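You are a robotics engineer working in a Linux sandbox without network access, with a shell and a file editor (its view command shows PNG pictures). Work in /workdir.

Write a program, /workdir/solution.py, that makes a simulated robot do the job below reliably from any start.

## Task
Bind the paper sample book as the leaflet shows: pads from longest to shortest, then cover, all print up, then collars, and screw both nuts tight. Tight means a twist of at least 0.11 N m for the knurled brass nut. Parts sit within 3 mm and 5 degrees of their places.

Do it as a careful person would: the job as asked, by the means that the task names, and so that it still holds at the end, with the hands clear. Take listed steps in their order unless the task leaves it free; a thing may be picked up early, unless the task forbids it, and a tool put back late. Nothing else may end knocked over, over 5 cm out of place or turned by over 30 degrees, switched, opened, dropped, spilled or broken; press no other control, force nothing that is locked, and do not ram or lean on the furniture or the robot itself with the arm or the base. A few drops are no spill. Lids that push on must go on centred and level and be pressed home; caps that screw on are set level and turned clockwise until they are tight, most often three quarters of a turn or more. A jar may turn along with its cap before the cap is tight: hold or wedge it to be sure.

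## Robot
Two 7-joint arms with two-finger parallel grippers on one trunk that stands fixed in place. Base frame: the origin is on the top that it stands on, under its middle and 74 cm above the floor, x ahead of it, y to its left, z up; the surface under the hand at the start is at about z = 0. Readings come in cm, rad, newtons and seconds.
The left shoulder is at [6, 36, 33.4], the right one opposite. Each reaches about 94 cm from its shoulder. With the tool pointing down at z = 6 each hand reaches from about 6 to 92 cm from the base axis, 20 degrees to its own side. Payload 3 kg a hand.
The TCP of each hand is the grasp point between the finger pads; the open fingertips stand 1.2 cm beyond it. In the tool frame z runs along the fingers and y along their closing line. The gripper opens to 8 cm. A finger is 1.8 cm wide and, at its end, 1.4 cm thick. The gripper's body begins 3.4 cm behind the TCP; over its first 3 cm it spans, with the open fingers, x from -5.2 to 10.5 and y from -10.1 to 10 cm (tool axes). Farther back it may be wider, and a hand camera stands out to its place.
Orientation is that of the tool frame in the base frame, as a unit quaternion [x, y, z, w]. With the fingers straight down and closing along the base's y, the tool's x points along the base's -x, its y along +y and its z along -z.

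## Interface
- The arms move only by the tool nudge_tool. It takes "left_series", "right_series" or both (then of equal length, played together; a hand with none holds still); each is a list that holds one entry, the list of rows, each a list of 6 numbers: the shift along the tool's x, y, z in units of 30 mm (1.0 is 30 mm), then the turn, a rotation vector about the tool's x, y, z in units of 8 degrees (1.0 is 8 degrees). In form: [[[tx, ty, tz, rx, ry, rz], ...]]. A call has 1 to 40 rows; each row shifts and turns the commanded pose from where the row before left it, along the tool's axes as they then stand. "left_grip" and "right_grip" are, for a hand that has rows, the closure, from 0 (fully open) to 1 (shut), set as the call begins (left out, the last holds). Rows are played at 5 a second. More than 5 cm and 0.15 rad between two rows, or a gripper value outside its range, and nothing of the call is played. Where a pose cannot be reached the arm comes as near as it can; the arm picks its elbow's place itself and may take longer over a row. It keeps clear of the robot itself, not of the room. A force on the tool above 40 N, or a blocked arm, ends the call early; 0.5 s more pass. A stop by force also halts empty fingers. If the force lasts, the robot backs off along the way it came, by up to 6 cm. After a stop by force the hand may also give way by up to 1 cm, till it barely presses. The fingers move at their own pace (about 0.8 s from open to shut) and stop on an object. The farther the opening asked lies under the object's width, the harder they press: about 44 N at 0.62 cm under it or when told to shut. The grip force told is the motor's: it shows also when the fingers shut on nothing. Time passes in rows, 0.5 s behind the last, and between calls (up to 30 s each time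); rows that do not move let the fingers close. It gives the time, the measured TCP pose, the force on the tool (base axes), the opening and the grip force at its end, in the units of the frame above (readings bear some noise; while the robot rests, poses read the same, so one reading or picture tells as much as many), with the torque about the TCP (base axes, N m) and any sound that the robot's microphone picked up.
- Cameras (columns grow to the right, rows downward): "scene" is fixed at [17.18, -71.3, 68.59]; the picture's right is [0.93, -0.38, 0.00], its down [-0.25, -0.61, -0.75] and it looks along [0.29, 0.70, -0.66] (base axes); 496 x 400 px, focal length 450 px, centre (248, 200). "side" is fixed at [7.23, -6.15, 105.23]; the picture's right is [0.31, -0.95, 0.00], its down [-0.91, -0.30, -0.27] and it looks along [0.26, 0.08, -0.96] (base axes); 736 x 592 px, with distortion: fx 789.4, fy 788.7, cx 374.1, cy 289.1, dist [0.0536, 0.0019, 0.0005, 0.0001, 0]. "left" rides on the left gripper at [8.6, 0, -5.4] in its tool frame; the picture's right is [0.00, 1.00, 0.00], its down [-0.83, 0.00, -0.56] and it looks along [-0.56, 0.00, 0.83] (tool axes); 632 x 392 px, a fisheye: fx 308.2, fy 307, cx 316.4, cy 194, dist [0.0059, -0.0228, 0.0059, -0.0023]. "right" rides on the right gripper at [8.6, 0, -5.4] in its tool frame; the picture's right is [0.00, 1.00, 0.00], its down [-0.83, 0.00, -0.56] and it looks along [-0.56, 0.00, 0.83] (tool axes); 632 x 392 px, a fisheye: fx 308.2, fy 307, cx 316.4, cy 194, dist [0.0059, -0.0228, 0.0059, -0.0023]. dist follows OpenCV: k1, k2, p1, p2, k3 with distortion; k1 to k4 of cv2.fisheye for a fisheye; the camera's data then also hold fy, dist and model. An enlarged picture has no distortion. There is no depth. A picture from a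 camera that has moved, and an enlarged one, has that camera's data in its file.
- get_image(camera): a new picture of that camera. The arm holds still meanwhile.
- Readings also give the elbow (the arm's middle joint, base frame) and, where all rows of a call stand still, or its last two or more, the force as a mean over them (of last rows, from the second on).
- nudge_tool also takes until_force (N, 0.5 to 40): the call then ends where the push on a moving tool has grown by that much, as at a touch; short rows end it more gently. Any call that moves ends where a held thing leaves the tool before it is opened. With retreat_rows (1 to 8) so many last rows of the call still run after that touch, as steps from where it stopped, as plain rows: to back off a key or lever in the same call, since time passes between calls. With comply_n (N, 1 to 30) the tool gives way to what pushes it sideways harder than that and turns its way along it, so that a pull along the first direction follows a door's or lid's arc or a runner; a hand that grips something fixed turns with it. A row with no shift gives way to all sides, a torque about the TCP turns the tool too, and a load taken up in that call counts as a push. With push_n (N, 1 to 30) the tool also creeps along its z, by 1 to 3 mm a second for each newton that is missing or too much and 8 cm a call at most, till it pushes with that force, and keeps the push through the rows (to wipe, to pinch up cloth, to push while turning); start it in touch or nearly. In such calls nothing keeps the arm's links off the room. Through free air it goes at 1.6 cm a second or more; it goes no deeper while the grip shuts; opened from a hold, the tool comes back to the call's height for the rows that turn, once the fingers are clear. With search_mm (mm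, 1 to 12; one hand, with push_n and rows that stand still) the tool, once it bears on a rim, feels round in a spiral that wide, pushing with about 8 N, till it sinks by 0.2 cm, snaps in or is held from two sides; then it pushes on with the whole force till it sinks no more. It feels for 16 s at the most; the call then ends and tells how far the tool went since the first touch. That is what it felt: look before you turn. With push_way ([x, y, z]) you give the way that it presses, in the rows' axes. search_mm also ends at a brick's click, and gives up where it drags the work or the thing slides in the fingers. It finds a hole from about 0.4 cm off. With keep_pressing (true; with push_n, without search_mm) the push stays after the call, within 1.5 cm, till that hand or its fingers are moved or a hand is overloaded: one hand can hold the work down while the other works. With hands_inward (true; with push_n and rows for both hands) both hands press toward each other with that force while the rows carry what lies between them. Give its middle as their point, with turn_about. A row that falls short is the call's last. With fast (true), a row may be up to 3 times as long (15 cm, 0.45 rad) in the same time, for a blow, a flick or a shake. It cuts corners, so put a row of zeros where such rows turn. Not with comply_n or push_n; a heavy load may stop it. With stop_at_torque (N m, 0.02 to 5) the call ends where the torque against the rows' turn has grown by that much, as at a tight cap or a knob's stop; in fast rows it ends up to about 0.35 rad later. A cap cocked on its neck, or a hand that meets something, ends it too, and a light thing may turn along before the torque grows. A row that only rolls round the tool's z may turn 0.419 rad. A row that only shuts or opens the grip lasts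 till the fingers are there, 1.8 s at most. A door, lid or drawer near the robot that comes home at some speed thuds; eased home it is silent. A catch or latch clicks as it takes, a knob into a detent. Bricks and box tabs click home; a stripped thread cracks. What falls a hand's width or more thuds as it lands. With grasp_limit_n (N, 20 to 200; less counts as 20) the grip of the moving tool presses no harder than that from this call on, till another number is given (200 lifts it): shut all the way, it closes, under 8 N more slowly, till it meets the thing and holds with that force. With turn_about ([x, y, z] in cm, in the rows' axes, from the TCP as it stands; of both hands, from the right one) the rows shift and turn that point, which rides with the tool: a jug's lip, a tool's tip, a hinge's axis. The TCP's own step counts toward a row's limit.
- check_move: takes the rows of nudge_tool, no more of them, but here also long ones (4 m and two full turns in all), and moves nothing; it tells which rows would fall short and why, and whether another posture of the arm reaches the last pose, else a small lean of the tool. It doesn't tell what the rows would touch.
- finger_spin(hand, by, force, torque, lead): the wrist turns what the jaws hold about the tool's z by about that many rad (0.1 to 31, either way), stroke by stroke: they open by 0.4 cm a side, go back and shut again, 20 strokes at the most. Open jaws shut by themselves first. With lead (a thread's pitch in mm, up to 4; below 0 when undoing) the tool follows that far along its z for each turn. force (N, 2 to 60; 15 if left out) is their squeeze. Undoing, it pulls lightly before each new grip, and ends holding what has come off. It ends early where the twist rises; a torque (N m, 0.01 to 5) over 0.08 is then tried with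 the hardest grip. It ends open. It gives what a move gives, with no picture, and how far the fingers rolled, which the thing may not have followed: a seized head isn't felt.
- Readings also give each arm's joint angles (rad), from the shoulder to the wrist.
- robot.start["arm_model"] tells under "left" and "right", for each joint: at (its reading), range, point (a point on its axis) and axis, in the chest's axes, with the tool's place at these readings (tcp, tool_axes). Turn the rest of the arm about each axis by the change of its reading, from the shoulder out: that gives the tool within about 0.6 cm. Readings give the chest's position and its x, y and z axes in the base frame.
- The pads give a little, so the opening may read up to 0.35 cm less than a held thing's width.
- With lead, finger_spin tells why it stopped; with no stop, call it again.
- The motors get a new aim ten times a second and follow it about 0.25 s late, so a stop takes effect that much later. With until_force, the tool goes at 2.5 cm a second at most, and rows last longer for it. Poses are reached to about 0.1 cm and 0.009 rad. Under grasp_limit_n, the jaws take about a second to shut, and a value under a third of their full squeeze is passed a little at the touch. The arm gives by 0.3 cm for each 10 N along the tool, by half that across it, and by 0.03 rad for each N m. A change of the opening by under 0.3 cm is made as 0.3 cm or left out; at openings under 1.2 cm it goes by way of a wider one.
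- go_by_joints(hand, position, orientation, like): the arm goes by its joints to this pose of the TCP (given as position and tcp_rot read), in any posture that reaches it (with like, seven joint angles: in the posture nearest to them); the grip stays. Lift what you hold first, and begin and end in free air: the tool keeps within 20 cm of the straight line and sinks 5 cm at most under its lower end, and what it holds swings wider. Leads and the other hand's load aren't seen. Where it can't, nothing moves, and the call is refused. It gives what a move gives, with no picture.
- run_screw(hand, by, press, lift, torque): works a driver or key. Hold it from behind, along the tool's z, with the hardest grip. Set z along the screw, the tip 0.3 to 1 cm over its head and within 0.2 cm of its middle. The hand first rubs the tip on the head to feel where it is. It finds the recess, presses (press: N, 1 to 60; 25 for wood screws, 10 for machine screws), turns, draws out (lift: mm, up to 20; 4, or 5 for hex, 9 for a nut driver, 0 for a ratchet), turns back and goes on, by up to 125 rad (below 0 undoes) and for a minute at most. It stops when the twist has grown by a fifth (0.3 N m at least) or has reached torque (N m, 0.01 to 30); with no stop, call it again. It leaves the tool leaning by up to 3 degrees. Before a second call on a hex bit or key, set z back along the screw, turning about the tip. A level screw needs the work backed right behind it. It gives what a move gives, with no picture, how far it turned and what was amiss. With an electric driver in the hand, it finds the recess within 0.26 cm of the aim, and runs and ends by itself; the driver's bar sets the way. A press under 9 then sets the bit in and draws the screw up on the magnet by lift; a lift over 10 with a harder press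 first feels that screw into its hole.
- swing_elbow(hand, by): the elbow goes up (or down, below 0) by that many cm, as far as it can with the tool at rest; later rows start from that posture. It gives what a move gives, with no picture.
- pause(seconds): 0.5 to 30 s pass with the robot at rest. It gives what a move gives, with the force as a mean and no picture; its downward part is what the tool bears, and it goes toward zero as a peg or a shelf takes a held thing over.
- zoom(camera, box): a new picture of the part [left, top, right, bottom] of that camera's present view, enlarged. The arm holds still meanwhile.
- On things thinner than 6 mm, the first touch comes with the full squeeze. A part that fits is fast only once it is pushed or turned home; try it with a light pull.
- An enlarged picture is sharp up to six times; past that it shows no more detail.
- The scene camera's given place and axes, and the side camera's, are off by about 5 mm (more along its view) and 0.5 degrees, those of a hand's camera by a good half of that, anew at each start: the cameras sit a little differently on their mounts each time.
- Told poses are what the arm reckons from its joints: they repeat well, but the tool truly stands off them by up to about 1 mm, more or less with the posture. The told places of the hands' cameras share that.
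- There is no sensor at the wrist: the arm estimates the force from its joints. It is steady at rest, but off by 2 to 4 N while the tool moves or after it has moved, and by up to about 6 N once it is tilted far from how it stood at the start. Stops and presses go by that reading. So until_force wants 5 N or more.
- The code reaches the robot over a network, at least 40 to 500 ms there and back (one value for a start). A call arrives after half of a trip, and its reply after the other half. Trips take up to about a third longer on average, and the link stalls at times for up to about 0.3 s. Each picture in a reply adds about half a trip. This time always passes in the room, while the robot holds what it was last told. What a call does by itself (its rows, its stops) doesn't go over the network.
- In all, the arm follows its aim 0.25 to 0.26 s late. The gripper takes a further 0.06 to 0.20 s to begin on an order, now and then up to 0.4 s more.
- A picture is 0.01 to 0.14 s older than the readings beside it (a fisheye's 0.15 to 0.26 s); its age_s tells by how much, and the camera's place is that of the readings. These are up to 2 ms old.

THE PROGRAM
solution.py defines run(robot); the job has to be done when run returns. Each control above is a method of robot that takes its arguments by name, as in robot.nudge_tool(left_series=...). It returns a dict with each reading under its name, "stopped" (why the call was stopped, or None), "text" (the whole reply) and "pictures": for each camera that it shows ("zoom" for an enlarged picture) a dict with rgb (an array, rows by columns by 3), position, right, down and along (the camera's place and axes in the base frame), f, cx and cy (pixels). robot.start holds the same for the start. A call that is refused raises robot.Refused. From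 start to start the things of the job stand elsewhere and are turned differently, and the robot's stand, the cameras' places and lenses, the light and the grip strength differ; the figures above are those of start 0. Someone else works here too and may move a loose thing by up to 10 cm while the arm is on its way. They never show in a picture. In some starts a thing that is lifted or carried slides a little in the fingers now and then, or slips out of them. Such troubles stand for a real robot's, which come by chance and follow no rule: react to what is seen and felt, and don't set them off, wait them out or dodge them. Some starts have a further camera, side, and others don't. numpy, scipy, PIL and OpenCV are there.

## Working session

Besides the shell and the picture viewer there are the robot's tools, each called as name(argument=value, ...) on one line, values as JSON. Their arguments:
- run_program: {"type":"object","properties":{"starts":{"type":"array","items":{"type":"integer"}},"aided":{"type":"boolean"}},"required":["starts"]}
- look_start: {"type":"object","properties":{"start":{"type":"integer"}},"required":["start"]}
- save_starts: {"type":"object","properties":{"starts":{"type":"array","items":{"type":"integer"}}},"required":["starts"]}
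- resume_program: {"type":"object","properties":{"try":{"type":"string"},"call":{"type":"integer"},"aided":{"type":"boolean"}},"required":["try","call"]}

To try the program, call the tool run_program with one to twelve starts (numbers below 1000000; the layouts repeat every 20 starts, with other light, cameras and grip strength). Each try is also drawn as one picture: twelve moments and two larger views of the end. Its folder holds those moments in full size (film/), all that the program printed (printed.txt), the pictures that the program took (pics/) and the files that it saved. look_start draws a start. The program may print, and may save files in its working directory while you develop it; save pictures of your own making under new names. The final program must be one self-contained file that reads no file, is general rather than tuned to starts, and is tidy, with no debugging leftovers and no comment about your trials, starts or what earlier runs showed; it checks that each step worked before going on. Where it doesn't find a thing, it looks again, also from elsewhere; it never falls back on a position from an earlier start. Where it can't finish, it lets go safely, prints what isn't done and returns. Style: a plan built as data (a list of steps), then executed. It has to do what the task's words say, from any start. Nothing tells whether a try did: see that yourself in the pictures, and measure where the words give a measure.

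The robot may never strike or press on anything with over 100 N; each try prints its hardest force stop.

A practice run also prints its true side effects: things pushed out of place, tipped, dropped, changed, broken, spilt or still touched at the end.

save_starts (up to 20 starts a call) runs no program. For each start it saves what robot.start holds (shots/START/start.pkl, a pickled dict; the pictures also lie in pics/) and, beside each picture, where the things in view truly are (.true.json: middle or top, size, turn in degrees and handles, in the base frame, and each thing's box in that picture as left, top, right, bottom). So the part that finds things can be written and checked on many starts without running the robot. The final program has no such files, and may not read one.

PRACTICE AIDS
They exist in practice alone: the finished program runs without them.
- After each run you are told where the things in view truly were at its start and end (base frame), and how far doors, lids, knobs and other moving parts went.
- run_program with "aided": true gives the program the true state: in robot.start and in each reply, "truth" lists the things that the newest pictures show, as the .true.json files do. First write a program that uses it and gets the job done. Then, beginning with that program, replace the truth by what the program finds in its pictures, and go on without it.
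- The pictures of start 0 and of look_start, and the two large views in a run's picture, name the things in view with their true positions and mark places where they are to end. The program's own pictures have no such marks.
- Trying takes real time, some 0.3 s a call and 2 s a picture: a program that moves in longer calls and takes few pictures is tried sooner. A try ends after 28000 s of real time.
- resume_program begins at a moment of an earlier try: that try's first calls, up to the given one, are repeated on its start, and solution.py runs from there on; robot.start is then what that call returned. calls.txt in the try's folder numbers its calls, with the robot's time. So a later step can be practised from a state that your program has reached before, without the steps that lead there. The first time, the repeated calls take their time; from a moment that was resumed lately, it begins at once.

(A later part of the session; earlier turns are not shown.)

View /workdir/runs/047_start118/film.png

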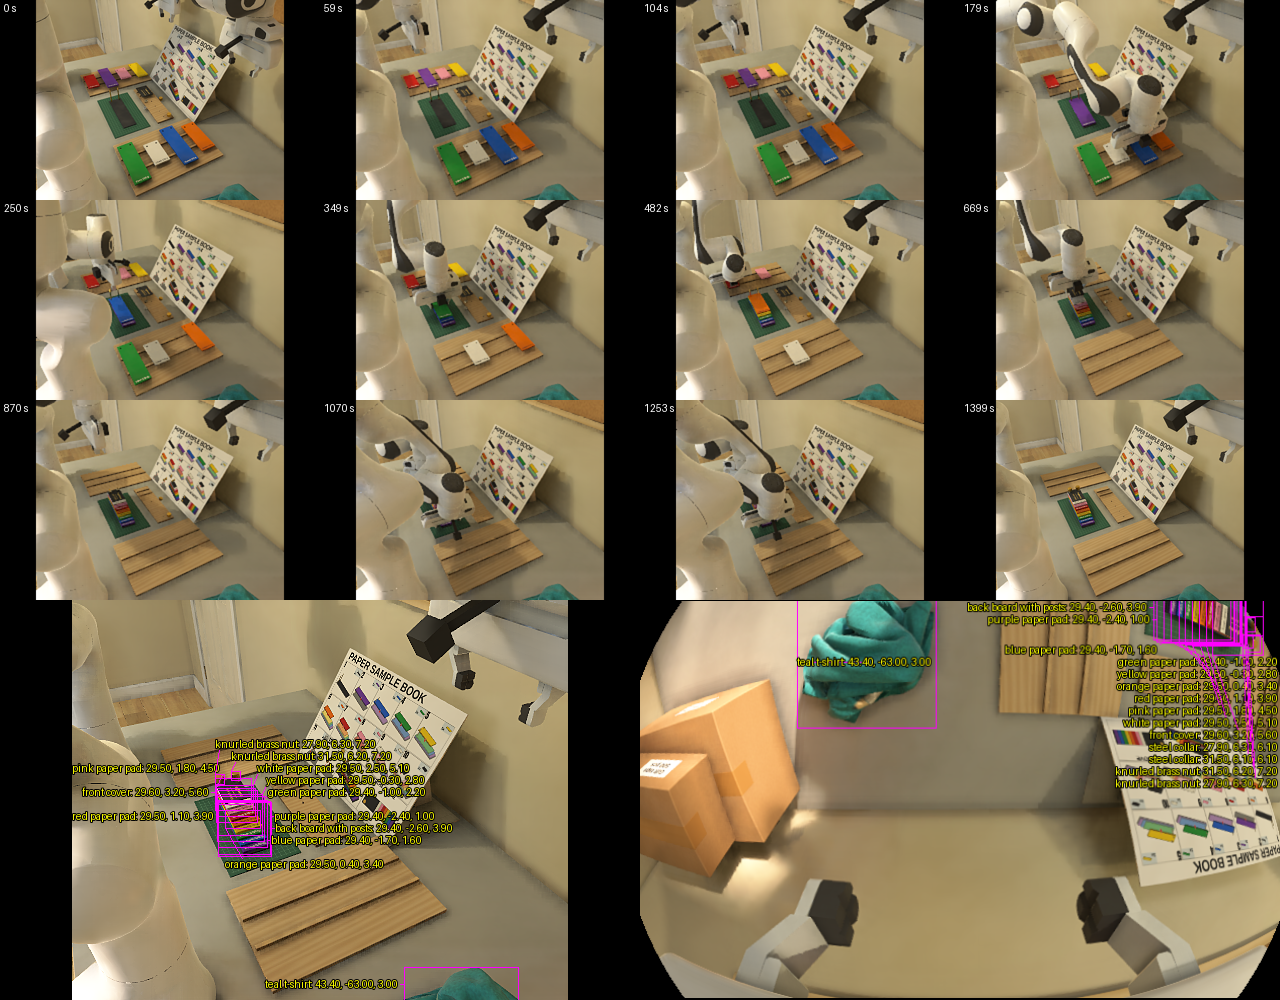

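```bash
cd /workdir; for d in runs/047_start*; do echo $d $(grep -E "END" $d/log.txt) $(grep -E "TWIST|STEP 17" $d/log.txt | awk '{if ($1=="==") printf "|| "; else printf "%d ", $2*100}' | cut -c1-200); grep -E "grasp .* (green|red) pad|SETBACK|STOP" $d/log.txt | cut -c1-140; done
```

```text
runs/047_start104 == END real 2477 rss 199 MB 4 4 17 12 15 10 11 9 19 15 22 18 24 17 || 0 8 5 6 3 6 4 19 10 6 20 9 24 23
  grasp 10.3s left green pad None
  grasp 0.3s right green pad ('cost 1.15', '[1.75 0.00 0.67]', 'pitch 50', '[0.77 0.00 -0.64]', 7.0)
  #179 r feel<take<pick_up t241.6 r296 [23.63 -29.79 2.29] y90 p50 o7.00/0 F[-1 -2 4] M[0.54 0.10 -0.01] STOP stopped in row 17 (right hand)
  grasp 0.4s left green pad ('cost 0.17', '[0.54 0.00 0.58]', 'pitch 9', '[0.17 0.00 -0.98]', 7.0)
  #244 l feel<take<pick_up t332.9 r375 [49.42 26.10 2.17] y-90 p10 o6.96/0 F[-0 0 2] M[-0.10 0.06 0.05] STOP stopped in row 17 (left hand): 
  grasp 0.5s left red pad ('cost 1.24', '[0.01 0.00 0.67]', 'pitch 50', '[0.77 0.00 -0.64]', 7.0)
  #386 l feel<take<pick_up t535.7 r597 [32.31 -30.68 2.01] y-90 p0 o7.00/0 F[-0 1 2] M[0.16 0.00 0.18] STOP stopped in row 17 (left hand): t
  #549 l feel<enter<slide_on t729.9 r842 [31.46 5.79 8.93] y-41 p-0 o1.29/30 F[-1 -0 2] M[0.01 -0.01 0.18] STOP stopped in row 8 (left hand)
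  #550 l feel<enter<slide_on t731.1 r846 [31.47 5.81 8.92] y-41 p-0 o1.29/30 F[-1 1 3] M[-0.05 0.07 0.14] STOP stopped in row 3 (left hand):
  #600 l feel<enter<add_nut t784.1 r935 [27.91 5.86 8.73] y39 p0 o1.65/33 F[-0 0 0] M[0.03 -0.01 0.09] STOP stopped in row 12 (left hand): t
  #601 l feel<enter<add_nut t785.4 r941 [27.91 5.85 8.72] y39 p-0 o1.65/32 F[-0 -0 1] M[0.09 -0.06 0.03] STOP stopped in row 2 (left hand): 
  #639 l feel<enter<add_nut t818.1 r979 [31.58 5.90 8.74] y39 p-1 o1.65/32 F[1 -1 3] M[0.05 0.13 0.07] STOP stopped in row 12 (left hand): t
  #640 l feel<enter<add_nut t819.2 r985 [31.58 5.89 8.74] y39 p-1 o1.65/32 F[1 -1 3] M[-0.01 0.21 -0.08] STOP stopped in row 2 (left hand): 
runs/047_start106 == END real 2416 rss 195 MB 4 14 19 17 10 11 20 || 5 10 16 17 15 15 23
  grasp 0.7s left green pad ('cost 0.17', '[0.54 0.00 0.58]', 'pitch 10', '[0.17 0.00 -0.98]', 7.0)
  grasp 10.6s left red pad None
  grasp 1.6s left red pad ('cost 2.69', '[-4.93 0.00 0.67]', 'pitch 50', '[0.77 0.00 -0.64]', 7.0)
  grasp 0.6s left red pad ('cost 1.02', '[-0.58 0.00 0.72]', 'pitch 40', '[0.64 0.00 -0.77]', 7.0)
  #324 l feel<take<pick_up t483.6 r536 [39.94 35.02 2.04] y-89 p0 o7.03/0 F[-0 0 1] M[0.07 -0.13 0.02] STOP stopped in row 17 (left hand): t
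  #325 l feel<take<pick_up t485.0 r538 [40.03 35.03 2.06] y-89 p0 o7.03/0 F[-0 -1 0] M[0.13 -0.21 0.04] STOP stopped in row 2 (left hand): t
  #539 l feel<enter<add_nut t764.2 r919 [28.02 15.96 9.12] y38 p-1 o1.70/30 F[1 0 -1] M[0.04 0.06 0.11] STOP stopped in row 8 (left hand): t
  #540 l feel<enter<add_nut t766.4 r928 [27.99 15.97 8.77] y38 p-1 o1.70/30 F[0 1 0] M[-0.03 0.00 0.08] STOP stopped in row 6 (left hand): t
  #541 l feel<enter<add_nut t767.7 r935 [28.03 15.99 8.77] y38 p-0 o1.70/30 F[-1 2 0] M[-0.08 -0.08 0.09] STOP stopped in row 3 (left hand):
  #581 l feel<enter<add_nut t807.2 r981 [31.64 15.98 8.76] y37 p-1 o1.72/30 F[-0 0 -0] M[-0.02 -0.09 0.10] STOP stopped in row 12 (left hand
  #582 l feel<enter<add_nut t808.9 r990 [31.62 15.99 8.76] y37 p-1 o1.72/30 F[-1 -0 -1] M[-0.01 -0.12 0.14] STOP stopped in row 3 (left hand
runs/047_start118 == END real 2704 rss 195 MB 3 5 -1 9 10 8 9 10 15 8 18 20 18 15 || 8 10 1 6 9 11 10 22 14 24 23 28 28 25
  grasp 12.3s left green pad None
  grasp 0.5s right green pad ('cost 1.15', '[1.75 0.00 0.67]', 'pitch 50', '[0.77 0.00 -0.64]', 7.0)
  #183 r feel<take<pick_up t277.0 r315 [23.81 -29.28 2.26] y91 p50 o7.01/0 F[0 4 2] M[-0.06 0.04 0.29] STOP stopped in row 17 (right hand): 
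  grasp 0.7s left green pad ('cost 0.17', '[0.54 0.00 0.58]', 'pitch 9', '[0.17 0.00 -0.98]', 7.0)
  #244 l feel<take<pick_up t374.8 r397 [49.11 26.82 2.17] y-90 p10 o7.06/0 F[0 -1 2] M[0.07 -0.07 0.14] STOP stopped in row 17 (left hand): 
  grasp 0.8s left red pad ('cost 1.24', '[0.01 0.00 0.67]', 'pitch 50', '[0.77 0.00 -0.64]', 7.0)
  #314 l feel<take<pick_up t487.8 r510 [23.32 25.98 2.25] y-89 p50 o6.96/0 F[-0 -1 1] M[-0.30 -0.03 0.18] STOP stopped in row 17 (left hand)
  #476 l feel<enter<slide_on t729.1 r779 [27.85 5.85 8.98] y-41 p0 o1.38/30 F[0 0 -1] M[0.05 -0.06 0.00] STOP stopped in row 8 (left hand): 
  #622 l feel<enter<add_nut t904.8 r1002 [27.76 6.22 8.66] y39 p0 o1.71/32 F[-0 1 -1] M[-0.05 -0.05 0.14] STOP stopped in row 12 (left hand)
  #623 l feel<enter<add_nut t906.2 r1008 [27.77 6.17 8.66] y39 p0 o1.71/32 F[-1 -0 -0] M[-0.10 0.04 0.09] STOP stopped in row 2 (left hand):
  #663 l feel<enter<add_nut t949.5 r1055 [31.39 6.13 9.28] y39 p-1 o1.63/26 F[1 0 -0] M[0.08 0.07 0.15] STOP stopped in row 12 (left hand): 
  #664 l feel<enter<add_nut t950.9 r1063 [31.39 6.12 9.28] y39 p-1 o1.63/26 F[1 0 -0] M[0.06 0.07 0.14] STOP stopped in row 1 (left hand): t
runs/047_start122 == END real 2756 rss 196 MB 9 8 18 30 4 5 13 19 20 19 6 16 16 26 || 4 4 1 7 11 13 9 -10 3 16 15 17 10 22
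  #56 l feel<take<pick_up t103.5 r159 [32.24 30.12 2.35] y-90 p30 o7.02/0 F[-1 -0 2] M[-0.13 0.17 -0.06] STOP stopped in row 17 (left hand):
  #57 l feel<take<pick_up t105.0 r160 [32.19 30.10 2.35] y-90 p30 o7.02/0 F[-2 1 1] M[-0.31 0.11 -0.14] STOP stopped in row 2 (left hand): t
  grasp 2.5s left green pad ('cost 0.42', '[0.70 0.00 0.44]', 'pitch -0', '[0.00 0.00 -1.00]', 7.0)
  grasp 0.7s left red pad ('cost 1.27', '[-0.69 0.00 0.67]', 'pitch 50', '[0.77 0.00 -0.64]', 7.0)
  #239 l feel<take<pick_up t399.7 r441 [23.55 29.78 2.33] y-90 p50 o7.01/0 F[-2 0 2] M[-0.04 0.07 -0.01] STOP stopped in row 17 (left hand):
  #275 l feel<take<pick_up t457.6 r503 [40.83 31.32 2.09] y-90 p0 o7.03/0 F[-1 0 2] M[0.05 -0.14 -0.14] STOP stopped in row 17 (left hand): 
  #531 l feel<enter<add_nut t808.6 r941 [27.97 10.99 8.71] y38 p-1 o1.72/33 F[-1 1 0] M[-0.03 -0.13 0.01] STOP stopped in row 12 (left hand)
  #532 l feel<enter<add_nut t810.0 r947 [27.97 10.99 8.71] y38 p-1 o1.72/32 F[2 -1 2] M[0.31 0.03 -0.05] STOP stopped in row 2 (left hand): 
  #569 l feel<enter<add_nut t849.2 r988 [31.69 10.99 9.08] y38 p0 o1.68/33 F[-0 -1 4] M[0.08 -0.17 0.08] STOP stopped in row 7 (left hand): 
runs/047_start131 == END real 2669 rss 206 MB 11 8 13 15 12 11 2 16 17 16 10 -2 8 24 || 2 2 4 9 11 13 11 15 18 13 23 18 19 24
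  grasp 10.6s left green pad None
  grasp 0.4s right green pad ('cost 1.15', '[1.75 0.00 0.67]', 'pitch 50', '[0.77 0.00 -0.64]', 7.0)
  #179 r feel<take<pick_up t249.4 r302 [23.65 -29.73 2.28] y90 p50 o7.00/0 F[2 1 -0] M[-0.51 0.52 -0.36] STOP stopped in row 17 (right hand)
  #180 r feel<take<pick_up t250.7 r303 [23.53 -29.80 2.29] y90 p50 o7.00/0 F[2 -0 -0] M[-0.18 0.29 -0.31] STOP stopped in row 2 (right hand)
  #185 r feel<put_down<carry_aside t262.7 r316 [23.56 -29.74 2.27] y91 p50 o5.60/28 F[0 -1 0] M[-0.13 0.36 0.10] STOP stopped in row 31 (rig
  #186 r feel<put_down<carry_aside t263.9 r318 [23.55 -29.75 2.27] y91 p50 o5.60/28 F[0 -1 0] M[-0.12 0.34 0.10] STOP stopped in row 3 (righ
  grasp 11.0s left green pad None
  grasp 0.4s right green pad ('cost 2.56', '[5.98 0.00 0.67]', 'pitch 50', '[0.77 0.00 -0.64]', 7.0)
  grasp 0.5s left green pad ('cost 0.52', '[0.54 0.00 0.58]', 'pitch 10', '[0.17 0.00 -0.98]', 6.3)
  grasp 0.5s left red pad ('cost 1.24', '[0.01 0.00 0.67]', 'pitch 50', '[0.77 0.00 -0.64]', 7.0)
  #431 l feel<take<pick_up t595.9 r663 [32.09 -30.75 2.03] y-90 p0 o6.97/0 F[-0 1 4] M[-0.08 0.10 0.01] STOP stopped in row 17 (left hand): 
  #467 l feel<take<pick_up t645.6 r714 [44.01 5.32 2.60] y-90 p10 o6.96/0 F[0 0 1] M[-0.12 0.08 0.14] STOP stopped in row 17 (left hand): th
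  #618 l feel<enter<add_nut t823.0 r971 [27.71 5.74 9.20] y40 p-0 o1.67/28 F[1 -1 -1] M[0.17 0.19 0.06] STOP stopped in row 9 (left hand): t
  #619 l feel<enter<add_nut t825.0 r979 [27.72 5.86 8.76] y40 p-0 o1.66/28 F[-2 -0 -1] M[0.15 -0.04 0.08] STOP stopped in row 6 (left hand):
  #620 l feel<enter<add_nut t826.3 r986 [27.75 5.86 8.75] y40 p-0 o1.66/28 F[-1 -0 -1] M[0.07 0.02 0.07] STOP stopped in row 2 (left hand): 
  #658 l feel<enter<add_nut t860.7 r1026 [31.29 5.89 9.24] y40 p-1 o1.68/28 F[0 -0 1] M[-0.14 0.08 0.05] STOP stopped in row 12 (left hand):
  #659 l feel<enter<add_nut t862.0 r1033 [31.29 5.88 9.24] y40 p-1 o1.68/28 F[0 -0 1] M[-0.12 0.06 0.05] STOP stopped in row 2 (left hand): 
runs/047_start85 == END real 2549 rss 199 MB 11 6 8 9 10 20 11 19 15 17 12 9 8 2 || 13 6 11 8 19 9 7 19 23 30 3 4 -3 10
  grasp 10.7s left green pad None
  grasp 0.4s right green pad ('cost 1.15', '[1.75 0.00 0.67]', 'pitch 50', '[0.77 0.00 -0.64]', 7.0)
  #167 r feel<take<pick_up t231.5 r286 [23.61 -29.75 2.29] y90 p50 o6.99/0 F[-1 2 1] M[0.05 -0.26 0.12] STOP stopped in row 17 (right hand):
  grasp 0.5s left green pad ('cost 0.17', '[0.54 0.00 0.58]', 'pitch 10', '[0.17 0.00 -0.98]', 7.0)
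  grasp 0.5s left red pad ('cost 1.24', '[0.01 0.00 0.67]', 'pitch 50', '[0.77 0.00 -0.64]', 7.0)
  #298 l feel<take<pick_up t416.0 r468 [23.68 25.49 2.26] y-90 p50 o7.02/0 F[-2 -2 4] M[0.00 -0.12 0.12] STOP stopped in row 17 (left hand):
  #465 l feel<enter<slide_on t630.7 r738 [27.51 4.32 8.93] y-37 p0 o1.30/28 F[-1 1 0] M[-0.21 -0.07 0.14] STOP stopped in row 8 (left hand):
  #466 l feel<enter<slide_on t632.1 r742 [27.52 4.32 8.89] y-37 p0 o1.30/28 F[0 0 0] M[-0.06 0.02 0.13] STOP stopped in row 4 (left hand): t
  #476 l feel<enter<slide_on t641.1 r753 [27.53 4.32 8.95] y-36 p-1 o1.30/28 F[-1 0 -0] M[-0.24 -0.19 -0.13] STOP stopped in row 8 (left han
  #477 l feel<enter<slide_on t642.3 r755 [27.53 4.32 8.92] y-36 p-1 o1.30/28 F[-2 -0 -1] M[-0.23 -0.25 -0.06] STOP stopped in row 3 (left ha
  #487 l feel<enter<slide_on t651.4 r767 [27.47 4.47 8.89] y-37 p-4 o1.30/28 F[-2 -2 1] M[0.17 -0.36 0.04] STOP stopped in row 9 (left hand)
  #574 l feel<enter<add_nut t745.5 r909 [27.47 4.44 9.27] y43 p0 o1.65/28 F[-1 0 1] M[-0.17 -0.25 0.18] STOP stopped in row 12 (left hand): 
  #614 l feel<enter<add_nut t785.9 r959 [31.11 4.71 8.67] y43 p-0 o1.71/28 F[-1 0 1] M[0.06 -0.19 0.17] STOP stopped in row 12 (left hand): 
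  #615 l feel<enter<add_nut t787.2 r965 [31.15 4.71 8.67] y43 p-0 o1.71/28 F[1 1 1] M[-0.21 -0.03 0.12] STOP stopped in row 2 (left hand): t
```

```bash
cd /workdir; ls; wc -l src/*; cat build.py
```

```text
build.py
dev.py
ed.py
exp
fd.py
head0.py
head1.py
kin.py
lastviews.py
lg.py
lg.sh
ls.sh
mont.py
mounts.pkl
o.png
o2.png
pics
pk.py
runs
shots
sm.py
solution.py
src
src_bak036
src_bak038
src_bak041
src_bak046
st.py
start0
strip.py
t1.py
t10.py
t11.py
t2.py
t20.py
t21.py
t22.py
t23.py
t24.py
t25.py
t26.py
t27.py
t28.py
t3.py
t30.py
t31.py
t32.py
t33.py
t34.py
t35.py
t36.py
t4.py
t40.py
t41.py
t42.py
t5.py
t50.py
t51.py
t52.py
t53.py
t54.py
t55.py
t56.py
t57.py
t58.py
t59.py
t6.py
t60.py
t61.py
t62.py
t63.py
t64.py
t65.py
t66.py
t67.py
t7.py
t8.py
t9.py
v
vu.py
   101 src/a_geometry.py
   102 src/b_shapes.py
   133 src/c_things.py
   299 src/d_vision.py
   224 src/e_hands.py
   434 src/f_bench.py
   633 src/g_job.py
   152 src/z_debug.py
  2078 total
"""build.py [final] [key=value ...] [exp=file]"""
import glob,sys
src=''.join(open(f).read() for f in sorted(glob.glob('/workdir/src/[a-y]_*.py')))
if 'final' not in sys.argv:
    kv=dict(a.split('=',1) for a in sys.argv[1:] if '=' in a); exp=kv.pop('exp',None)
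    cfg=''.join('_CFG[%r] = %s\n'%(k,repr(v) if k=='resume' else v) for k,v in kv.items())
    src+=open('/workdir/src/z_debug.py').read().replace('#CFG#',cfg)
    if exp: src+=open(exp).read()
compile(src,'solution.py','exec'); open('/workdir/solution.py','w').write(src); print(len(src.splitlines()),'lines')
```

```bash
cd /workdir; cat src/a_geometry.py src/b_shapes.py src/c_things.py
```

```text
"""Bind the paper sample book: stack pads and cover on the posts, add the collars, screw the nuts tight.

All lengths are in cm. Everything is located with the hand cameras, by fitting edge models of
the known parts to the pictures. The left hand assembles; the right hand steadies the book and
fetches what the left cannot reach.
"""
import itertools
from collections import namedtuple
from functools import cached_property

import cv2
import numpy as np
from scipy.optimize import least_squares
from scipy.spatial.transform import Rotation

X, Y, Z = np.eye(3)


# ---------------------------------------------------------------------------------- geometry

def turn(axis, degrees):
    return Rotation.from_rotvec(np.radians(degrees) * np.asarray(axis, float)).as_matrix()


def rotvec(R):
    return Rotation.from_matrix(R).as_rotvec()


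def unit(v):
    return v / np.maximum(np.linalg.norm(v, axis=-1, keepdims=True), 1e-9)


def angle_between(a, b):
    return np.degrees(np.arccos(np.clip(unit(a) @ unit(b), -1, 1)))


def heading(v):
    return np.degrees(np.arctan2(v[1], v[0]))


def wrap(degrees, middle=0.0):
    return (degrees - middle + 180) % 360 - 180 + middle


def aligning(a, b):
    """The smallest rotation that turns direction a into direction b."""
    return turn(unit(np.cross(a, b) + 1e-7 * Y), angle_between(a, b))


def pointing_down(yaw, pitch=0.0):
    """Tool axes. At yaw 0 the camera is toward -x; pitch leans the wrist away from the camera."""
    return turn(Z, yaw) @ np.diag([-1.0, 1.0, -1.0]) @ turn(Y, pitch)


def box_corners(half):
    return np.array(list(itertools.product((-1, 1), repeat=3))) * half


class Pose:
    def __init__(self, p=(0, 0, 0), R=np.eye(3)):
        self.p, self.R = np.array(p, float), np.array(R, float)

    def __matmul__(self, other):
        if isinstance(other, Pose):
            return Pose(self @ other.p, self.R @ other.R)
        return np.asarray(other, float) @ self.R.T + self.p

    @property
    def inverse(self):
        return Pose(-self.R.T @ self.p, self.R.T)

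    @property
    def yaw(self):
        return heading(self.R[:, 0])

    @property
    def tilt(self):
        return angle_between(self.R[:, 2], Z)

    def shifted(self, by):
        return Pose(self.p + by, self.R)

    def at_height(self, z):
        return Pose([self.p[0], self.p[1], z], self.R)

    def turned(self, R, about):
        return Pose(about + R @ (self.p - about), R @ self.R)


def level(p, yaw):
    return Pose(p, turn(Z, yaw))


def end_for_end(pose):
    return pose @ Pose(R=turn(Z, 180))


def overturned(pose):
    return pose @ Pose(R=turn(X, 180))


# ------------------------------------------------------------------------------------ shapes
# A shape lists, in its own frame, points on the edges that an eye may see, with their directions.

def segment(a, b, spacing):
    a, b = np.array(a, float), np.array(b, float)
    n = max(1, round(np.linalg.norm(b - a) / spacing))
    points = a + (b - a) * ((np.arange(n) + 0.5) / n)[:, None]
    return np.hstack([points, np.tile(unit(b - a), (n, 1))])


def rectangle(centre, half, spacing):
    corners = centre + np.array([(1, 1, 0), (-1, 1, 0), (-1, -1, 0), (1, -1, 0), (1, 1, 0)]) * half
    return np.vstack([segment(a, b, spacing) for a, b in zip(corners, corners[1:])])


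def circle(centre, radius, n):
    t = (np.arange(n) + 0.5) * 2 * np.pi / n
    c, s, o = np.cos(t), np.sin(t), np.zeros(n)
    return np.column_stack([centre[0] + radius * c, centre[1] + radius * s, centre[2] + o, -s, c, o])


class Shape:
    def visible_edges(self, eye):
        edges = self.edges(eye)
        steps = np.geomspace(0.05, 2.0, 16)[:, None, None]
        sight = edges[:, :3] + steps * unit(eye - edges[:, :3])
        return edges[~self.contains(sight).any(axis=0)]


class Slab(Shape):
    """A box about its middle, long along x, with through holes and with ribs (x, y, half sizes, height) on its top."""

    def __init__(self, length, width, thickness, holes=(), ribs=()):
        self.half = np.array([length, width, thickness]) / 2
        self.holes = np.array(holes, float).reshape(-1, 2)
        self.ribs = [(np.array([x, y, (thickness + c) / 2]), np.array([a, b, c / 2])) for x, y, a, b, c in ribs]
        spacing = max(0.3, (length + width) / 80)
        parts = [rectangle(side * self.half * Z, self.half, spacing) for side in (1, -1)]
        parts += [circle((*hole, side * self.half[2]), HOLE_RADIUS, 20) for side in (1, -1) for hole in self.holes]
        parts += [rectangle(middle + half * Z, half, spacing) for middle, half in self.ribs]
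        self.outline = np.vstack(parts)

    def edges(self, eye):
        return self.outline

    def contains(self, points):
        inside = (np.abs(points) < self.half - 0.008).all(axis=-1)
        for hole in self.holes:
            inside &= np.linalg.norm(points[..., :2] - hole, axis=-1) > HOLE_RADIUS + 0.008
        return inside


class Holes(Shape):
    """The upper rims of a sheet's two holes, about the point midway between them."""

    def visible_edges(self, eye):
        return np.vstack([circle((0, y, 0), HOLE_RADIUS, 20) for y in POST_OFFSETS])


class Turned(Shape):
    """A solid of revolution about z, from a rising (z, radius) profile, bored from below."""

    def __init__(self, profile, bore=0.0, bore_top=-np.inf):
        self.z, self.r = np.array(profile, float).T
        self.bore, self.bore_top = bore, bore_top
        self.half = np.array([self.r.max(), self.r.max(), np.ptp(self.z) / 2])
        rings = list(profile) + [(z, bore) for z in self.z[[0, -1]] if z <= bore_top]
        self.rings = np.vstack([circle((0, 0, z), r, int(12 + 28 * r)) for z, r in rings])

    def edges(self, eye):
        parts = [self.rings]
        for z0, z1, r0, r1 in zip(self.z, self.z[1:], self.r, self.r[1:]):
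            if r0 == r1 and np.hypot(*eye[:2]) > r0:
                half_angle = np.arccos(r0 / np.hypot(*eye[:2]))
                for t in np.arctan2(eye[1], eye[0]) + np.array([-half_angle, half_angle]):
                    x, y = r0 * np.cos(t), r0 * np.sin(t)
                    parts.append(segment((x, y, z0), (x, y, z1), 0.12))
        return np.vstack(parts)

    def contains(self, points):
        r, z = np.linalg.norm(points[..., :2], axis=-1), points[..., 2]
        bored = (r < self.bore + 0.008) & (z < self.bore_top + 0.01)
        return (r < np.interp(z, self.z, self.r) - 0.008) & (z > self.z[0]) & (z < self.z[-1]) & ~bored

    def contacts(self, direction):
        """Where a flat jaw touches it that comes from this direction."""
        along = self.rings[:, :3] @ direction
        return self.rings[along > along.max() - 0.04, :3]


class Group(Shape):
    def __init__(self, *members):
        self.members = members
        self.half = np.max([shape.half + np.abs(offset) for shape, offset in members], axis=0)

    def edges(self, eye):
        return np.vstack([s.edges(eye - o) + np.r_[o, 0, 0, 0] for s, o in self.members])

    def contains(self, points):
        return np.any([s.contains(points - o) for s, o in self.members], axis=0)


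# ------------------------------------------------------------------------------------ things
# Sheets have x toward their holes and z out of their print; collars and nuts have z up.
# The book's frame lies midway between the tips of its posts, with x toward that end.

SHEET_WIDTH = 5.6
HOLE_RADIUS = 0.3
HOLE_INSET = 1.2
POST_OFFSETS = (1.8, -1.8)
POST_LENGTH = 6.8
THREAD_LENGTH = 1.25
THREAD_PITCH = 0.08
NUT_SLIP_ON = 0.5
BOARD_TOP = 0.8
RAIL_TOP = 1.6
MAT_TOP = 0.3
TIP_HEIGHT = 7.5
LEAFLET_SLOPE = 63
TOPPLING_LEAN = 35

PADS = [("purple pad", 19.6, (118, 64, 140)), ("blue pad", 18.2, (33, 73, 137)),
        ("green pad", 16.8, (47, 140, 52)), ("yellow pad", 15.4, (235, 205, 30)),
        ("orange pad", 14.0, (185, 88, 14)), ("red pad", 12.6, (168, 34, 23)),
        ("pink pad", 11.2, (235, 160, 162)), ("white pad", 9.8, (195, 186, 156))]
BLACK, WHITE, GREEN = (58, 53, 42), (195, 186, 160), (42, 67, 45)
WOOD, BRASS, STEEL = (165, 132, 86), (195, 142, 42), (165, 152, 122)
PALETTE = [colour for _, _, colour in PADS] + [BLACK, GREEN, WOOD]

COLLAR = Turned([(-0.4, 0.75), (0.4, 0.75)], bore=0.29, bore_top=0.4)
NUT = Turned([(-0.72, 0.65), (-0.52, 0.65), (-0.42, 0.9), (0.62, 0.9), (0.72, 0.8)], bore=0.275, bore_top=0.3)
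MIDDLE_SLOTS = (-4.3, 4.3)
COVER_SLOT = 8.5
PAD_BOARD = Slab(33, 22, BOARD_TOP, ribs=[(0, y, 16.5, 0.4, RAIL_TOP - BOARD_TOP) for y in (-3.2, 3.2)])
COVER_RAILS = [(COVER_SLOT + x, 0, 0.4, 3.5, RAIL_TOP - BOARD_TOP) for x in (-1.6, 1.6)]
COVER_BOARD = Slab(27, 7.5, BOARD_TOP, ribs=COVER_RAILS + [(x, 0, 0.2, 0.2, 0.5) for x in (-11.0, -7.2, -3.4, 0.4)])

Block = namedtuple("Block", "pose half radius")
Block.__doc__ = "An obstacle: a box with rounded corners that reaches down from its top without end."


def post_tip(length):
    return Turned([(-length, 0.245), (-0.1, 0.245), (0.0, 0.15)])


class Thing:
    """Something on the table. `seat` is its place in the book's frame, and it is `bound` once it sits there."""

    def __init__(self, name, shape, colour, height):
        self.name, self.shape, self.colour, self.height = name, shape, colour, height
        self.half = shape.half
        self.pose = self.seat = None
        self.bound = self.face_down = False
        self.tried_grasps, self.mirages = [], []

    @property
    def is_round(self):
        return isinstance(self.shape, Turned)

    @property
    def mouth(self):
        """Where a post enters from below; for a sheet, the point midway between its holes."""
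        return np.array([0 if self.is_round else self.half[0] - HOLE_INSET, 0, -self.half[2]])

    @property
    def corners(self):
        return box_corners(self.half)

    @cached_property
    def grid(self):
        """Points all over its top and its underside."""
        return np.array(list(itertools.product(*[np.linspace(-h, h, int(2.8 * h) + 2) for h in self.half])))

    def doubt(self, pose):
        """Grows with each time that it was sought at this place in vain."""
        return 0.15 * sum(np.linalg.norm(pose.p - p) < self.half[1] + 0.3 for p in self.mirages)

    def lean(self, R):
        """Degrees by which a collar or nut with these axes is off upright."""
        tilt = angle_between(R[:, 2], Z)
        return min(tilt, 180 - tilt) if self.shape is COLLAR else tilt

    def unrest(self, R):
        """Least if a collar or nut with these axes would come to stand when let go, next least if it lies on its side."""
        return min(self.lean(R), TOPPLING_LEAN + abs(self.lean(R) - 90))

    def depth(self, R):
        """How far it reaches below its middle with these axes."""
        if self.is_round:
            return self.half[2] * abs(R[2, 2]) + self.half[0] * np.hypot(*R[:2, 2])
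        return self.half @ np.abs(R[2])

    def blocks(self):
        if self.is_round:
            R = self.pose.R
            along = self.half[0] * abs(R[2, 2]) + self.half[2] * np.hypot(*R[:2, 2])
            half = np.array([along, self.half[0], self.depth(R)])
            return [Block(level(self.pose.p, heading(R[:, 2])), half, half[:2].min() * abs(R[2, 2]) ** 8)]
        return [Block(self.pose @ Pose(middle), half, 0.0) for middle, half in [((0, 0, 0), self.half), *self.shape.ribs]]


def sheet(name, length, thickness, colour):
    holes = [(length / 2 - HOLE_INSET, y) for y in POST_OFFSETS]
    return Thing(name, Slab(length, SHEET_WIDTH, thickness, holes), colour, RAIL_TOP + thickness / 2)


def distances(blocks, points, padding=0.0):
    """How far each point is from the table and the blocks, these widened by the padding; 2 cm at most."""
    nearest = np.minimum(points[..., 2], 2.0)
    flat = points.reshape(-1, 3)
    middle, spread = (flat.max(axis=0) + flat.min(axis=0)) / 2, np.ptp(flat, axis=0) / 2
    for pose, half, radius in blocks:
        gaps = (middle - pose.p) @ pose.R
        if (np.r_[np.abs(gaps[:2]), gaps[2]] - spread @ np.abs(pose.R) - half > 2 + padding).any():
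            continue
        local = (points - pose.p) @ pose.R
        beyond = np.abs(local[..., :2]) - half[:2] + radius
        beside = np.linalg.norm(np.maximum(beyond, 0), axis=-1) + np.minimum(beyond.max(axis=-1), 0) - radius - padding
        above = local[..., 2] - half[2]
        outside = np.hypot(np.maximum(beside, 0), np.maximum(above, 0))
        nearest = np.minimum(nearest, outside + np.minimum(np.maximum(beside, above), 0))
    return nearest


def surface_heights(blocks, places):
    """The height of the topmost surface at each of the places."""
    heights = np.zeros(len(places))
    for pose, half, _ in blocks:
        top, normal = pose @ (half[2] * Z), pose.R[:, 2]
        spots = places + np.outer((top - places) @ normal / normal[2], Z)
        inside = (np.abs((spots - top) @ pose.R[:, :2]) < half[:2]).all(axis=1)
        heights = np.maximum(heights, spots[:, 2] * inside)
    return heights
```

```bash
cd /workdir; cat src/d_vision.py
```

```text
# ------------------------------------------------------------------------------------ vision

Match = namedtuple("Match", "pose score")

FIXED = 1e-3
LOOSE = (1, 1, 1, 12, 12, 6)
ROUGHLY = (0.3, 0.3, 0.3, 12, 12, 12)
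LEVEL = (1, 1, 1, FIXED, FIXED, 4)
LYING_FLAT = (1, 1, FIXED, FIXED, FIXED, 4)


class View:
    """A picture with its camera. `free` marks the pixels that the hand itself does not cover."""

    def __init__(self, rgb, camera, focal, centre, dist=None):
        self.rgb, self.camera, self.focal, self.centre, self.dist = rgb, camera, focal, centre, dist
        self.free = np.ones(rgb.shape[:2], np.uint8)

    def project(self, points):
        d = (np.asarray(points, float) - self.camera.p) @ self.camera.R
        if self.dist is None:
            return self.centre + self.focal * d[..., :2] / np.maximum(d[..., 2:], 0.05)
        theta = np.arctan2(np.linalg.norm(d[..., :2], axis=-1, keepdims=True), d[..., 2:])
        theta = np.minimum(theta, 1.4)
        bent = theta * (1 + sum(k * theta ** (2 * i + 2) for i, k in enumerate(self.dist)))
        return self.centre + self.focal * bent * unit(d[..., :2])

    def scale_at(self, point):
        """Pixels per cm."""
        across = self.project(point + 0.1 * self.camera.R[:, :2].T) - self.project(point)
        return 10 * np.linalg.norm(across, axis=1).min()

    def point_at(self, pixel, z):
        ray = self.camera.R @ np.append((pixel - self.centre) / self.focal, 1)
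        return self.camera.p + ray * (z - self.camera.p[2]) / ray[2]

    @staticmethod
    def sample(image, pixels):
        if len(pixels) == 0:
            return np.zeros(0)
        grid = np.asarray(pixels, np.float32).reshape(len(pixels), -1, 2)
        values = cv2.remap(image, grid[..., 0], grid[..., 1], cv2.INTER_LINEAR)
        return values.reshape(np.shape(pixels)[:-1] + image.shape[2:])

    def sees(self, points):
        return self.sample(self.free, self.project(points)) > 0

    def cover(self, corners):
        """Mark what lies within the outline of these points as hidden."""
        outline = cv2.convexHull(np.clip(self.project(corners), -4000, 4000).astype(np.int32))
        cv2.fillConvexPoly(self.free, outline, 0)

    def without(self, outlines):
        view = View(self.rgb, self.camera, self.focal, self.centre, self.dist)
        view.free = self.free.copy()
        for corners in outlines:
            view.cover(corners)
        return view

    def from_above(self, middle, size, scale):
        """The same sight as a camera that looks straight down would have it, at so many pixels per cm."""
        camera = Pose(self.camera.p, np.diag([1.0, -1.0, -1.0]))
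        width, height = (np.array(size) * scale).astype(int)
        centre = np.array([width, height]) / 2 - scale * ((middle - camera.p) @ camera.R)[:2]
        u, v = np.meshgrid(np.arange(width) - width / 2, np.arange(height) - height / 2)
        pixels = self.project(middle + (u[..., None] * X - v[..., None] * Y) / scale)
        blur = 0.4 * self.scale_at(middle) / scale
        rgb = cv2.GaussianBlur(self.rgb, (0, 0), blur) if blur > 0.5 else self.rgb
        view = View(self.sample(rgb, pixels), camera, np.full(2, scale * (camera.p[2] - middle[2])), centre)
        view.free = self.sample(self.free, pixels)
        return view

    @cached_property
    def edge_field(self):
        """Squared colour gradient, as a vector at twice its angle so that the sign drops out."""
        image = cv2.GaussianBlur(np.log(self.rgb.astype(np.float32) + 20), (0, 0), 0.9)
        grey = image.mean(axis=2, keepdims=True)
        image = grey + 1.6 * (image - grey)
        gx, gy = (cv2.Sobel(image, cv2.CV_32F, *d, scale=1 / 8) for d in ((1, 0), (0, 1)))
        field = np.dstack([(gx * gx - gy * gy).sum(axis=2), 2 * (gx * gy).sum(axis=2)])
        return field * cv2.erode(self.free, np.ones((7, 7), np.uint8))[..., None]

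    @cached_property
    def faint(self):
        """The gradient of an edge that is just worth noticing."""
        strength = np.sqrt(np.linalg.norm(self.edge_field, axis=2))
        return max(0.012, 2.5 * np.median(strength[strength > 0]))

    @cached_property
    def soft_field(self):
        """The edge field with all clear edges made alike, and a little blurred."""
        field = self.edge_field / (np.linalg.norm(self.edge_field, axis=2, keepdims=True) + self.faint ** 2)
        return cv2.split(cv2.GaussianBlur(field, (0, 0), 1.2))

    @cached_property
    def tints(self):
        return tint(self.rgb)

    def colour_share(self, colour, points):
        alike = likeness(self.sample(self.tints, self.project(points)), colour)
        return np.average(alike, weights=self.sees(points) + 1e-6)

    def colour_contrast(self, thing, pose, rivals=()):
        """How much more a flat thing's colour shows just inside its outline than outside, and than rival colours."""
        t = np.linspace(-1, 1, 15)
        rim = np.array([(a, b, 0) for side in (-1, 1) for s in t for a, b in ((side, s), (s, side))])
        inside, outside = (pose @ (rim * (thing.half + margin)) for margin in (-0.6, 1.0))
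        shares = [self.colour_share(colour, inside) for colour in (thing.colour, *rivals)]
        return 2 * shares[0] - max(shares) - 0.5 * self.colour_share(thing.colour, outside)

    def patch_of(self, colour, near):
        """The pixels of a patch of this colour: a large one, close to the point."""
        unlike = [np.square(self.tints - tint(other)).sum(axis=2) for other in (colour, *PALETTE)]
        mask = cv2.morphologyEx((unlike[0] == np.min(unlike, axis=0)) * self.free, cv2.MORPH_OPEN, np.ones((5, 5)))
        _, labels, stats, middles = cv2.connectedComponentsWithStats(mask)
        scale = self.scale_at(near)
        merit = np.minimum(stats[:, 4] / scale ** 2, 60) / (36 + np.square((middles - self.project(near)) / scale).sum(1))
        merit[0] = 0
        return np.argwhere(labels == merit.argmax())[:, ::-1]

    def drawn(self, shape, pose, anywhere=False):
        """The shape's visible edge points, their pixels and their normals in the picture."""
        edges = shape.visible_edges(pose.inverse @ self.camera.p)
        if not anywhere:
            edges = edges[self.sees(pose @ edges[:, :3])]
        points = pose @ edges[:, :3]
        pixels = self.project(points)
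        along = unit(self.project(points + 0.02 * edges[:, 3:] @ pose.R.T) - pixels)
        return points, pixels, along[:, ::-1] * [1, -1]

    def nearest_edges(self, pixels, normals, reach):
        """Offsets along the normals to the likeliest edges within reach pixels, and how clear they are."""
        offsets = np.linspace(-reach, reach, 2 * int(reach + 1) + 1)
        field = self.sample(self.edge_field, pixels[:, None] + offsets[:, None] * normals[:, None])
        strength = np.sqrt(np.maximum(0, (field * doubled(normals)[:, None]).sum(axis=2)))
        before, here, after = strength[:, :-2], strength[:, 1:-1], strength[:, 2:]
        clarity = here ** 2 / (here ** 2 + self.faint ** 2) * ((here >= before) & (here > after))
        best = (clarity * here ** 0.25 * np.exp(-1.5 * (offsets[1:-1] / reach) ** 2)).argmax(axis=1)
        at = np.arange(len(pixels)), best
        vertex = 0.5 * (before[at] - after[at]) / np.minimum(before[at] - 2 * here[at] + after[at], -1e-9)
        return offsets[best + 1] + np.clip(vertex, -0.5, 0.5) * (offsets[1] - offsets[0]), clarity[at]


def doubled(normals):
    return np.column_stack([normals[:, 0] ** 2 - normals[:, 1] ** 2, 2 * normals[:, 0] * normals[:, 1]])


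def two_directions(normals):
    """Split edge points into those that run along the outline's main direction and the others."""
    directions = doubled(normals)
    major = directions @ directions.mean(axis=0) > 0
    return [major, ~major] if 0 < major.sum() < len(major) else [major | True] * 2


def tint(rgb):
    """Two axes of hue that hardly change with the light and, counting for little, the brightness."""
    rgb = np.asarray(rgb, np.float32)
    brightness = rgb.max(axis=-1, keepdims=True) + 30
    hue = rgb @ np.array([[0.71, -0.71, 0], [0.41, 0.41, -0.82]], np.float32).T / brightness
    return np.concatenate([hue, 0.2 * np.log(brightness)], axis=-1)


def likeness(tints, colour):
    return np.exp(-0.5 * ((tints - tint(colour)) ** 2).sum(axis=-1) / 0.1 ** 2)


def fit(views, shape, pose, freedom, reach, axes=np.eye(3)):
    """Move the shape onto the edges in the views.

    freedom: the expected error of the given pose along (cm) and about (degrees) the axes.
    reach: how far (cm) to look for edges at first. The score is the share of edges confirmed.
    """
    stiffness = 1 / np.r_[freedom[:3], np.radians(freedom[3:])] ** 2
    scales = [view.scale_at(pose.p) for view in views]
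    moved, score = np.zeros(6), 0.0
    for width in np.repeat(np.geomspace(max(reach, 0.07), 0.07, 4), 3):
        normal, gradient, confirmed = np.diag(stiffness), -stiffness * moved, []
        for view, scale in zip(views, scales):
            points, pixels, normals = view.drawn(shape, pose)
            if len(points) < 12:
                continue
            span = max(width * scale, 2.5)
            offsets, clarity = view.nearest_edges(pixels, normals, span)
            motions = [a for a in axes.T] + [np.cross(a, points - pose.p) for a in axes.T]
            J = np.column_stack([((view.project(points + 1e-3 * m) - pixels) * normals).sum(axis=1) * 1e3
                                 for m in motions])
            weights = clarity / (1 + (2.5 * offsets / span) ** 2) / (0.5 * span) ** 2
            normal, gradient = normal + J.T @ (weights[:, None] * J), gradient + J.T @ (weights * offsets)
            close = clarity * np.exp(-0.5 * (offsets / max(0.035 * scale, 1.0)) ** 2)
            confirmed.append(0.5 * close.mean() + 0.5 * min(close[group].mean() for group in two_directions(normals)))
        if not confirmed:
            return Match(pose, 0.0)
        step = np.linalg.solve(normal, gradient)
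        moved += step
        pose = Pose(pose.p + axes @ step[:3], Rotation.from_rotvec(axes @ step[3:]).as_matrix() @ pose.R)
        score = float(np.mean(confirmed))
    return Match(pose, score)


def poses_by_colour(views, thing, guess):
    """Poses in which a sheet would just cover the patches of its colour near the guess; the best first."""
    def pose_of(x):
        return Pose(x[:3], Rotation.from_euler("ZYX", 10 * x[3:], degrees=True).as_matrix())

    def misfit(x):
        corners = pose_of(x) @ thing.corners
        gaps = [((view.project(corners) @ compass).max(axis=0) - extent) / scale for view, extent, scale in patches]
        return np.concatenate([*gaps, [3 * min(corners[:, 2].min(), 0)]])

    compass = circle((0, 0, 0), 1, 24)[:, :2].T
    patches = [(view, (view.patch_of(thing.colour, guess.p) @ compass).max(axis=0), view.scale_at(guess.p))
               for view in views]
    results = [least_squares(misfit, np.r_[guess.p[:2], 3, np.array(angles) / 10], loss="soft_l1", f_scale=0.15, max_nfev=25)
               for angles in itertools.product(guess.yaw + np.array([0, 60, 120]), (-25, 25), (-30, 30))]
    poses = [pose_of(result.x) for result in sorted(results, key=lambda result: result.cost)]
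    return [pose if pose.tilt < 90 else overturned(pose) for pose in poses]


def holes_shown(view, thing, pose):
    """How clearly the holes of a sheet show where this pose has them."""
    return fit([view], Holes(), pose @ Pose(thing.mouth * (1, 1, -1)), (0.2, 0.2, FIXED, FIXED, FIXED, 2), 0.2).score


def shows_print(view, thing, pose):
    """Whether a sheet shows lettering toward the end that has no holes: a line with fine strokes all along it."""
    along, across = np.meshgrid(np.arange(0.3, 4.5, 0.05), np.arange(-2.2, 2.2, 0.05), indexing="ij")
    zone = pose @ np.dstack([along - thing.half[0], across, np.full_like(along, thing.half[2])])
    image = np.log(view.sample(view.rgb, view.project(zone)).mean(axis=2) + 20)
    fine, coarse = (cv2.GaussianBlur(image, (0, 0), sigmaX=sigma, sigmaY=2) for sigma in (1, 5))
    return np.median(np.abs(fine - coarse), axis=1).max() > 0.018


def sweep(view, shape, pose, colour=None):
    """Slide the shape, at the height and turn of the pose, over a view from above; gives a score for each pixel.

    Edges of both directions have to be there, so that a mere straight line scores low.
    """
    _, pixels, normals = view.drawn(shape, pose, anywhere=True)
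    size = max(view.free.shape)
    offsets = np.round(np.clip(pixels - view.project(pose.p), -size, size)).astype(int)
    half = np.abs(offsets).max() + 5
    directions, agreement = doubled(normals), []
    for group in two_directions(normals):
        kernel = np.zeros((2 * half + 1, 2 * half + 1, 2), np.float32)
        np.add.at(kernel, (offsets[group, 1] + half, offsets[group, 0] + half), directions[group] / group.sum())
        agreement.append(sum(correlate(*pair) for pair in zip(view.soft_field, cv2.split(kernel))))
    score = 0.65 * np.minimum(*agreement) + 0.35 * np.maximum(*agreement)
    if colour is not None:
        body = np.zeros(kernel.shape[:2], np.float32)
        cv2.fillConvexPoly(body, cv2.convexHull((offsets + half).astype(np.int32)), 1)
        ring = cv2.dilate(body, np.ones((11, 11))) - body
        score += 0.35 * correlate(likeness(view.tints, colour) * view.free, body / body.sum() - 0.5 * ring / ring.sum())
    return score


def correlate(image, kernel):
    return cv2.filter2D(image, -1, kernel, borderType=cv2.BORDER_CONSTANT)


def peak(view, score, pose):
    v, u = np.unravel_index(score.argmax(), score.shape)
    return Match(Pose(view.point_at(np.array([u, v]), pose.p[2]), pose.R), float(score[v, u]))


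def search(view, shape, poses, colour, count, apart):
    """The likeliest places of the shape in a view from above; the poses give its heights and turns."""
    scores = np.array([sweep(view, shape, pose, colour) for pose in poses])
    score, index = scores.max(axis=0), scores.argmax(axis=0)
    found = []
    for _ in range(count):
        v, u = np.unravel_index(score.argmax(), score.shape)
        found.append(peak(view, score, poses[index[v, u]]))
        cv2.circle(score, (int(u), int(v)), int(apart * view.scale_at(poses[0].p)), -9, -1)
    return found


def likeliest(view, shape, poses, colour=None, bonus=0.0):
    """Each of the poses, slid to where it suits a view from above best; the best first."""
    matches = [peak(view, sweep(view, shape, pose, colour) + bonus, pose) for pose in poses]
    return sorted(matches, key=lambda match: -match.score)


def best_of(matches):
    return max(matches, key=lambda match: match.score)


def identify(views, shape, poses, freedom, play, good, axes=np.eye(3), colour=None):
    """Fit the shape from the first pose. Unless that turns out good, try all poses, each slid by up to `play` cm."""
    best = fit(views, shape, poses[0], freedom, 0.25, axes)
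    if best.score >= good:
        return best
    size = 2 * (np.linalg.norm(shape.half) + play) + 1
    patch = views[0].from_above(poses[0].p, (size, size), np.clip(200 / size, 9, 26))
    near = np.zeros(patch.free.shape, np.float32)
    cv2.circle(near, (len(near) // 2,) * 2, int(play * len(near) / size), 1, -1)
    starts = likeliest(patch, shape, poses, colour, bonus=near)[:8]
    return best_of([best] + [fit(views, shape, start.pose, freedom, 0.25, axes) for start in starts])
```

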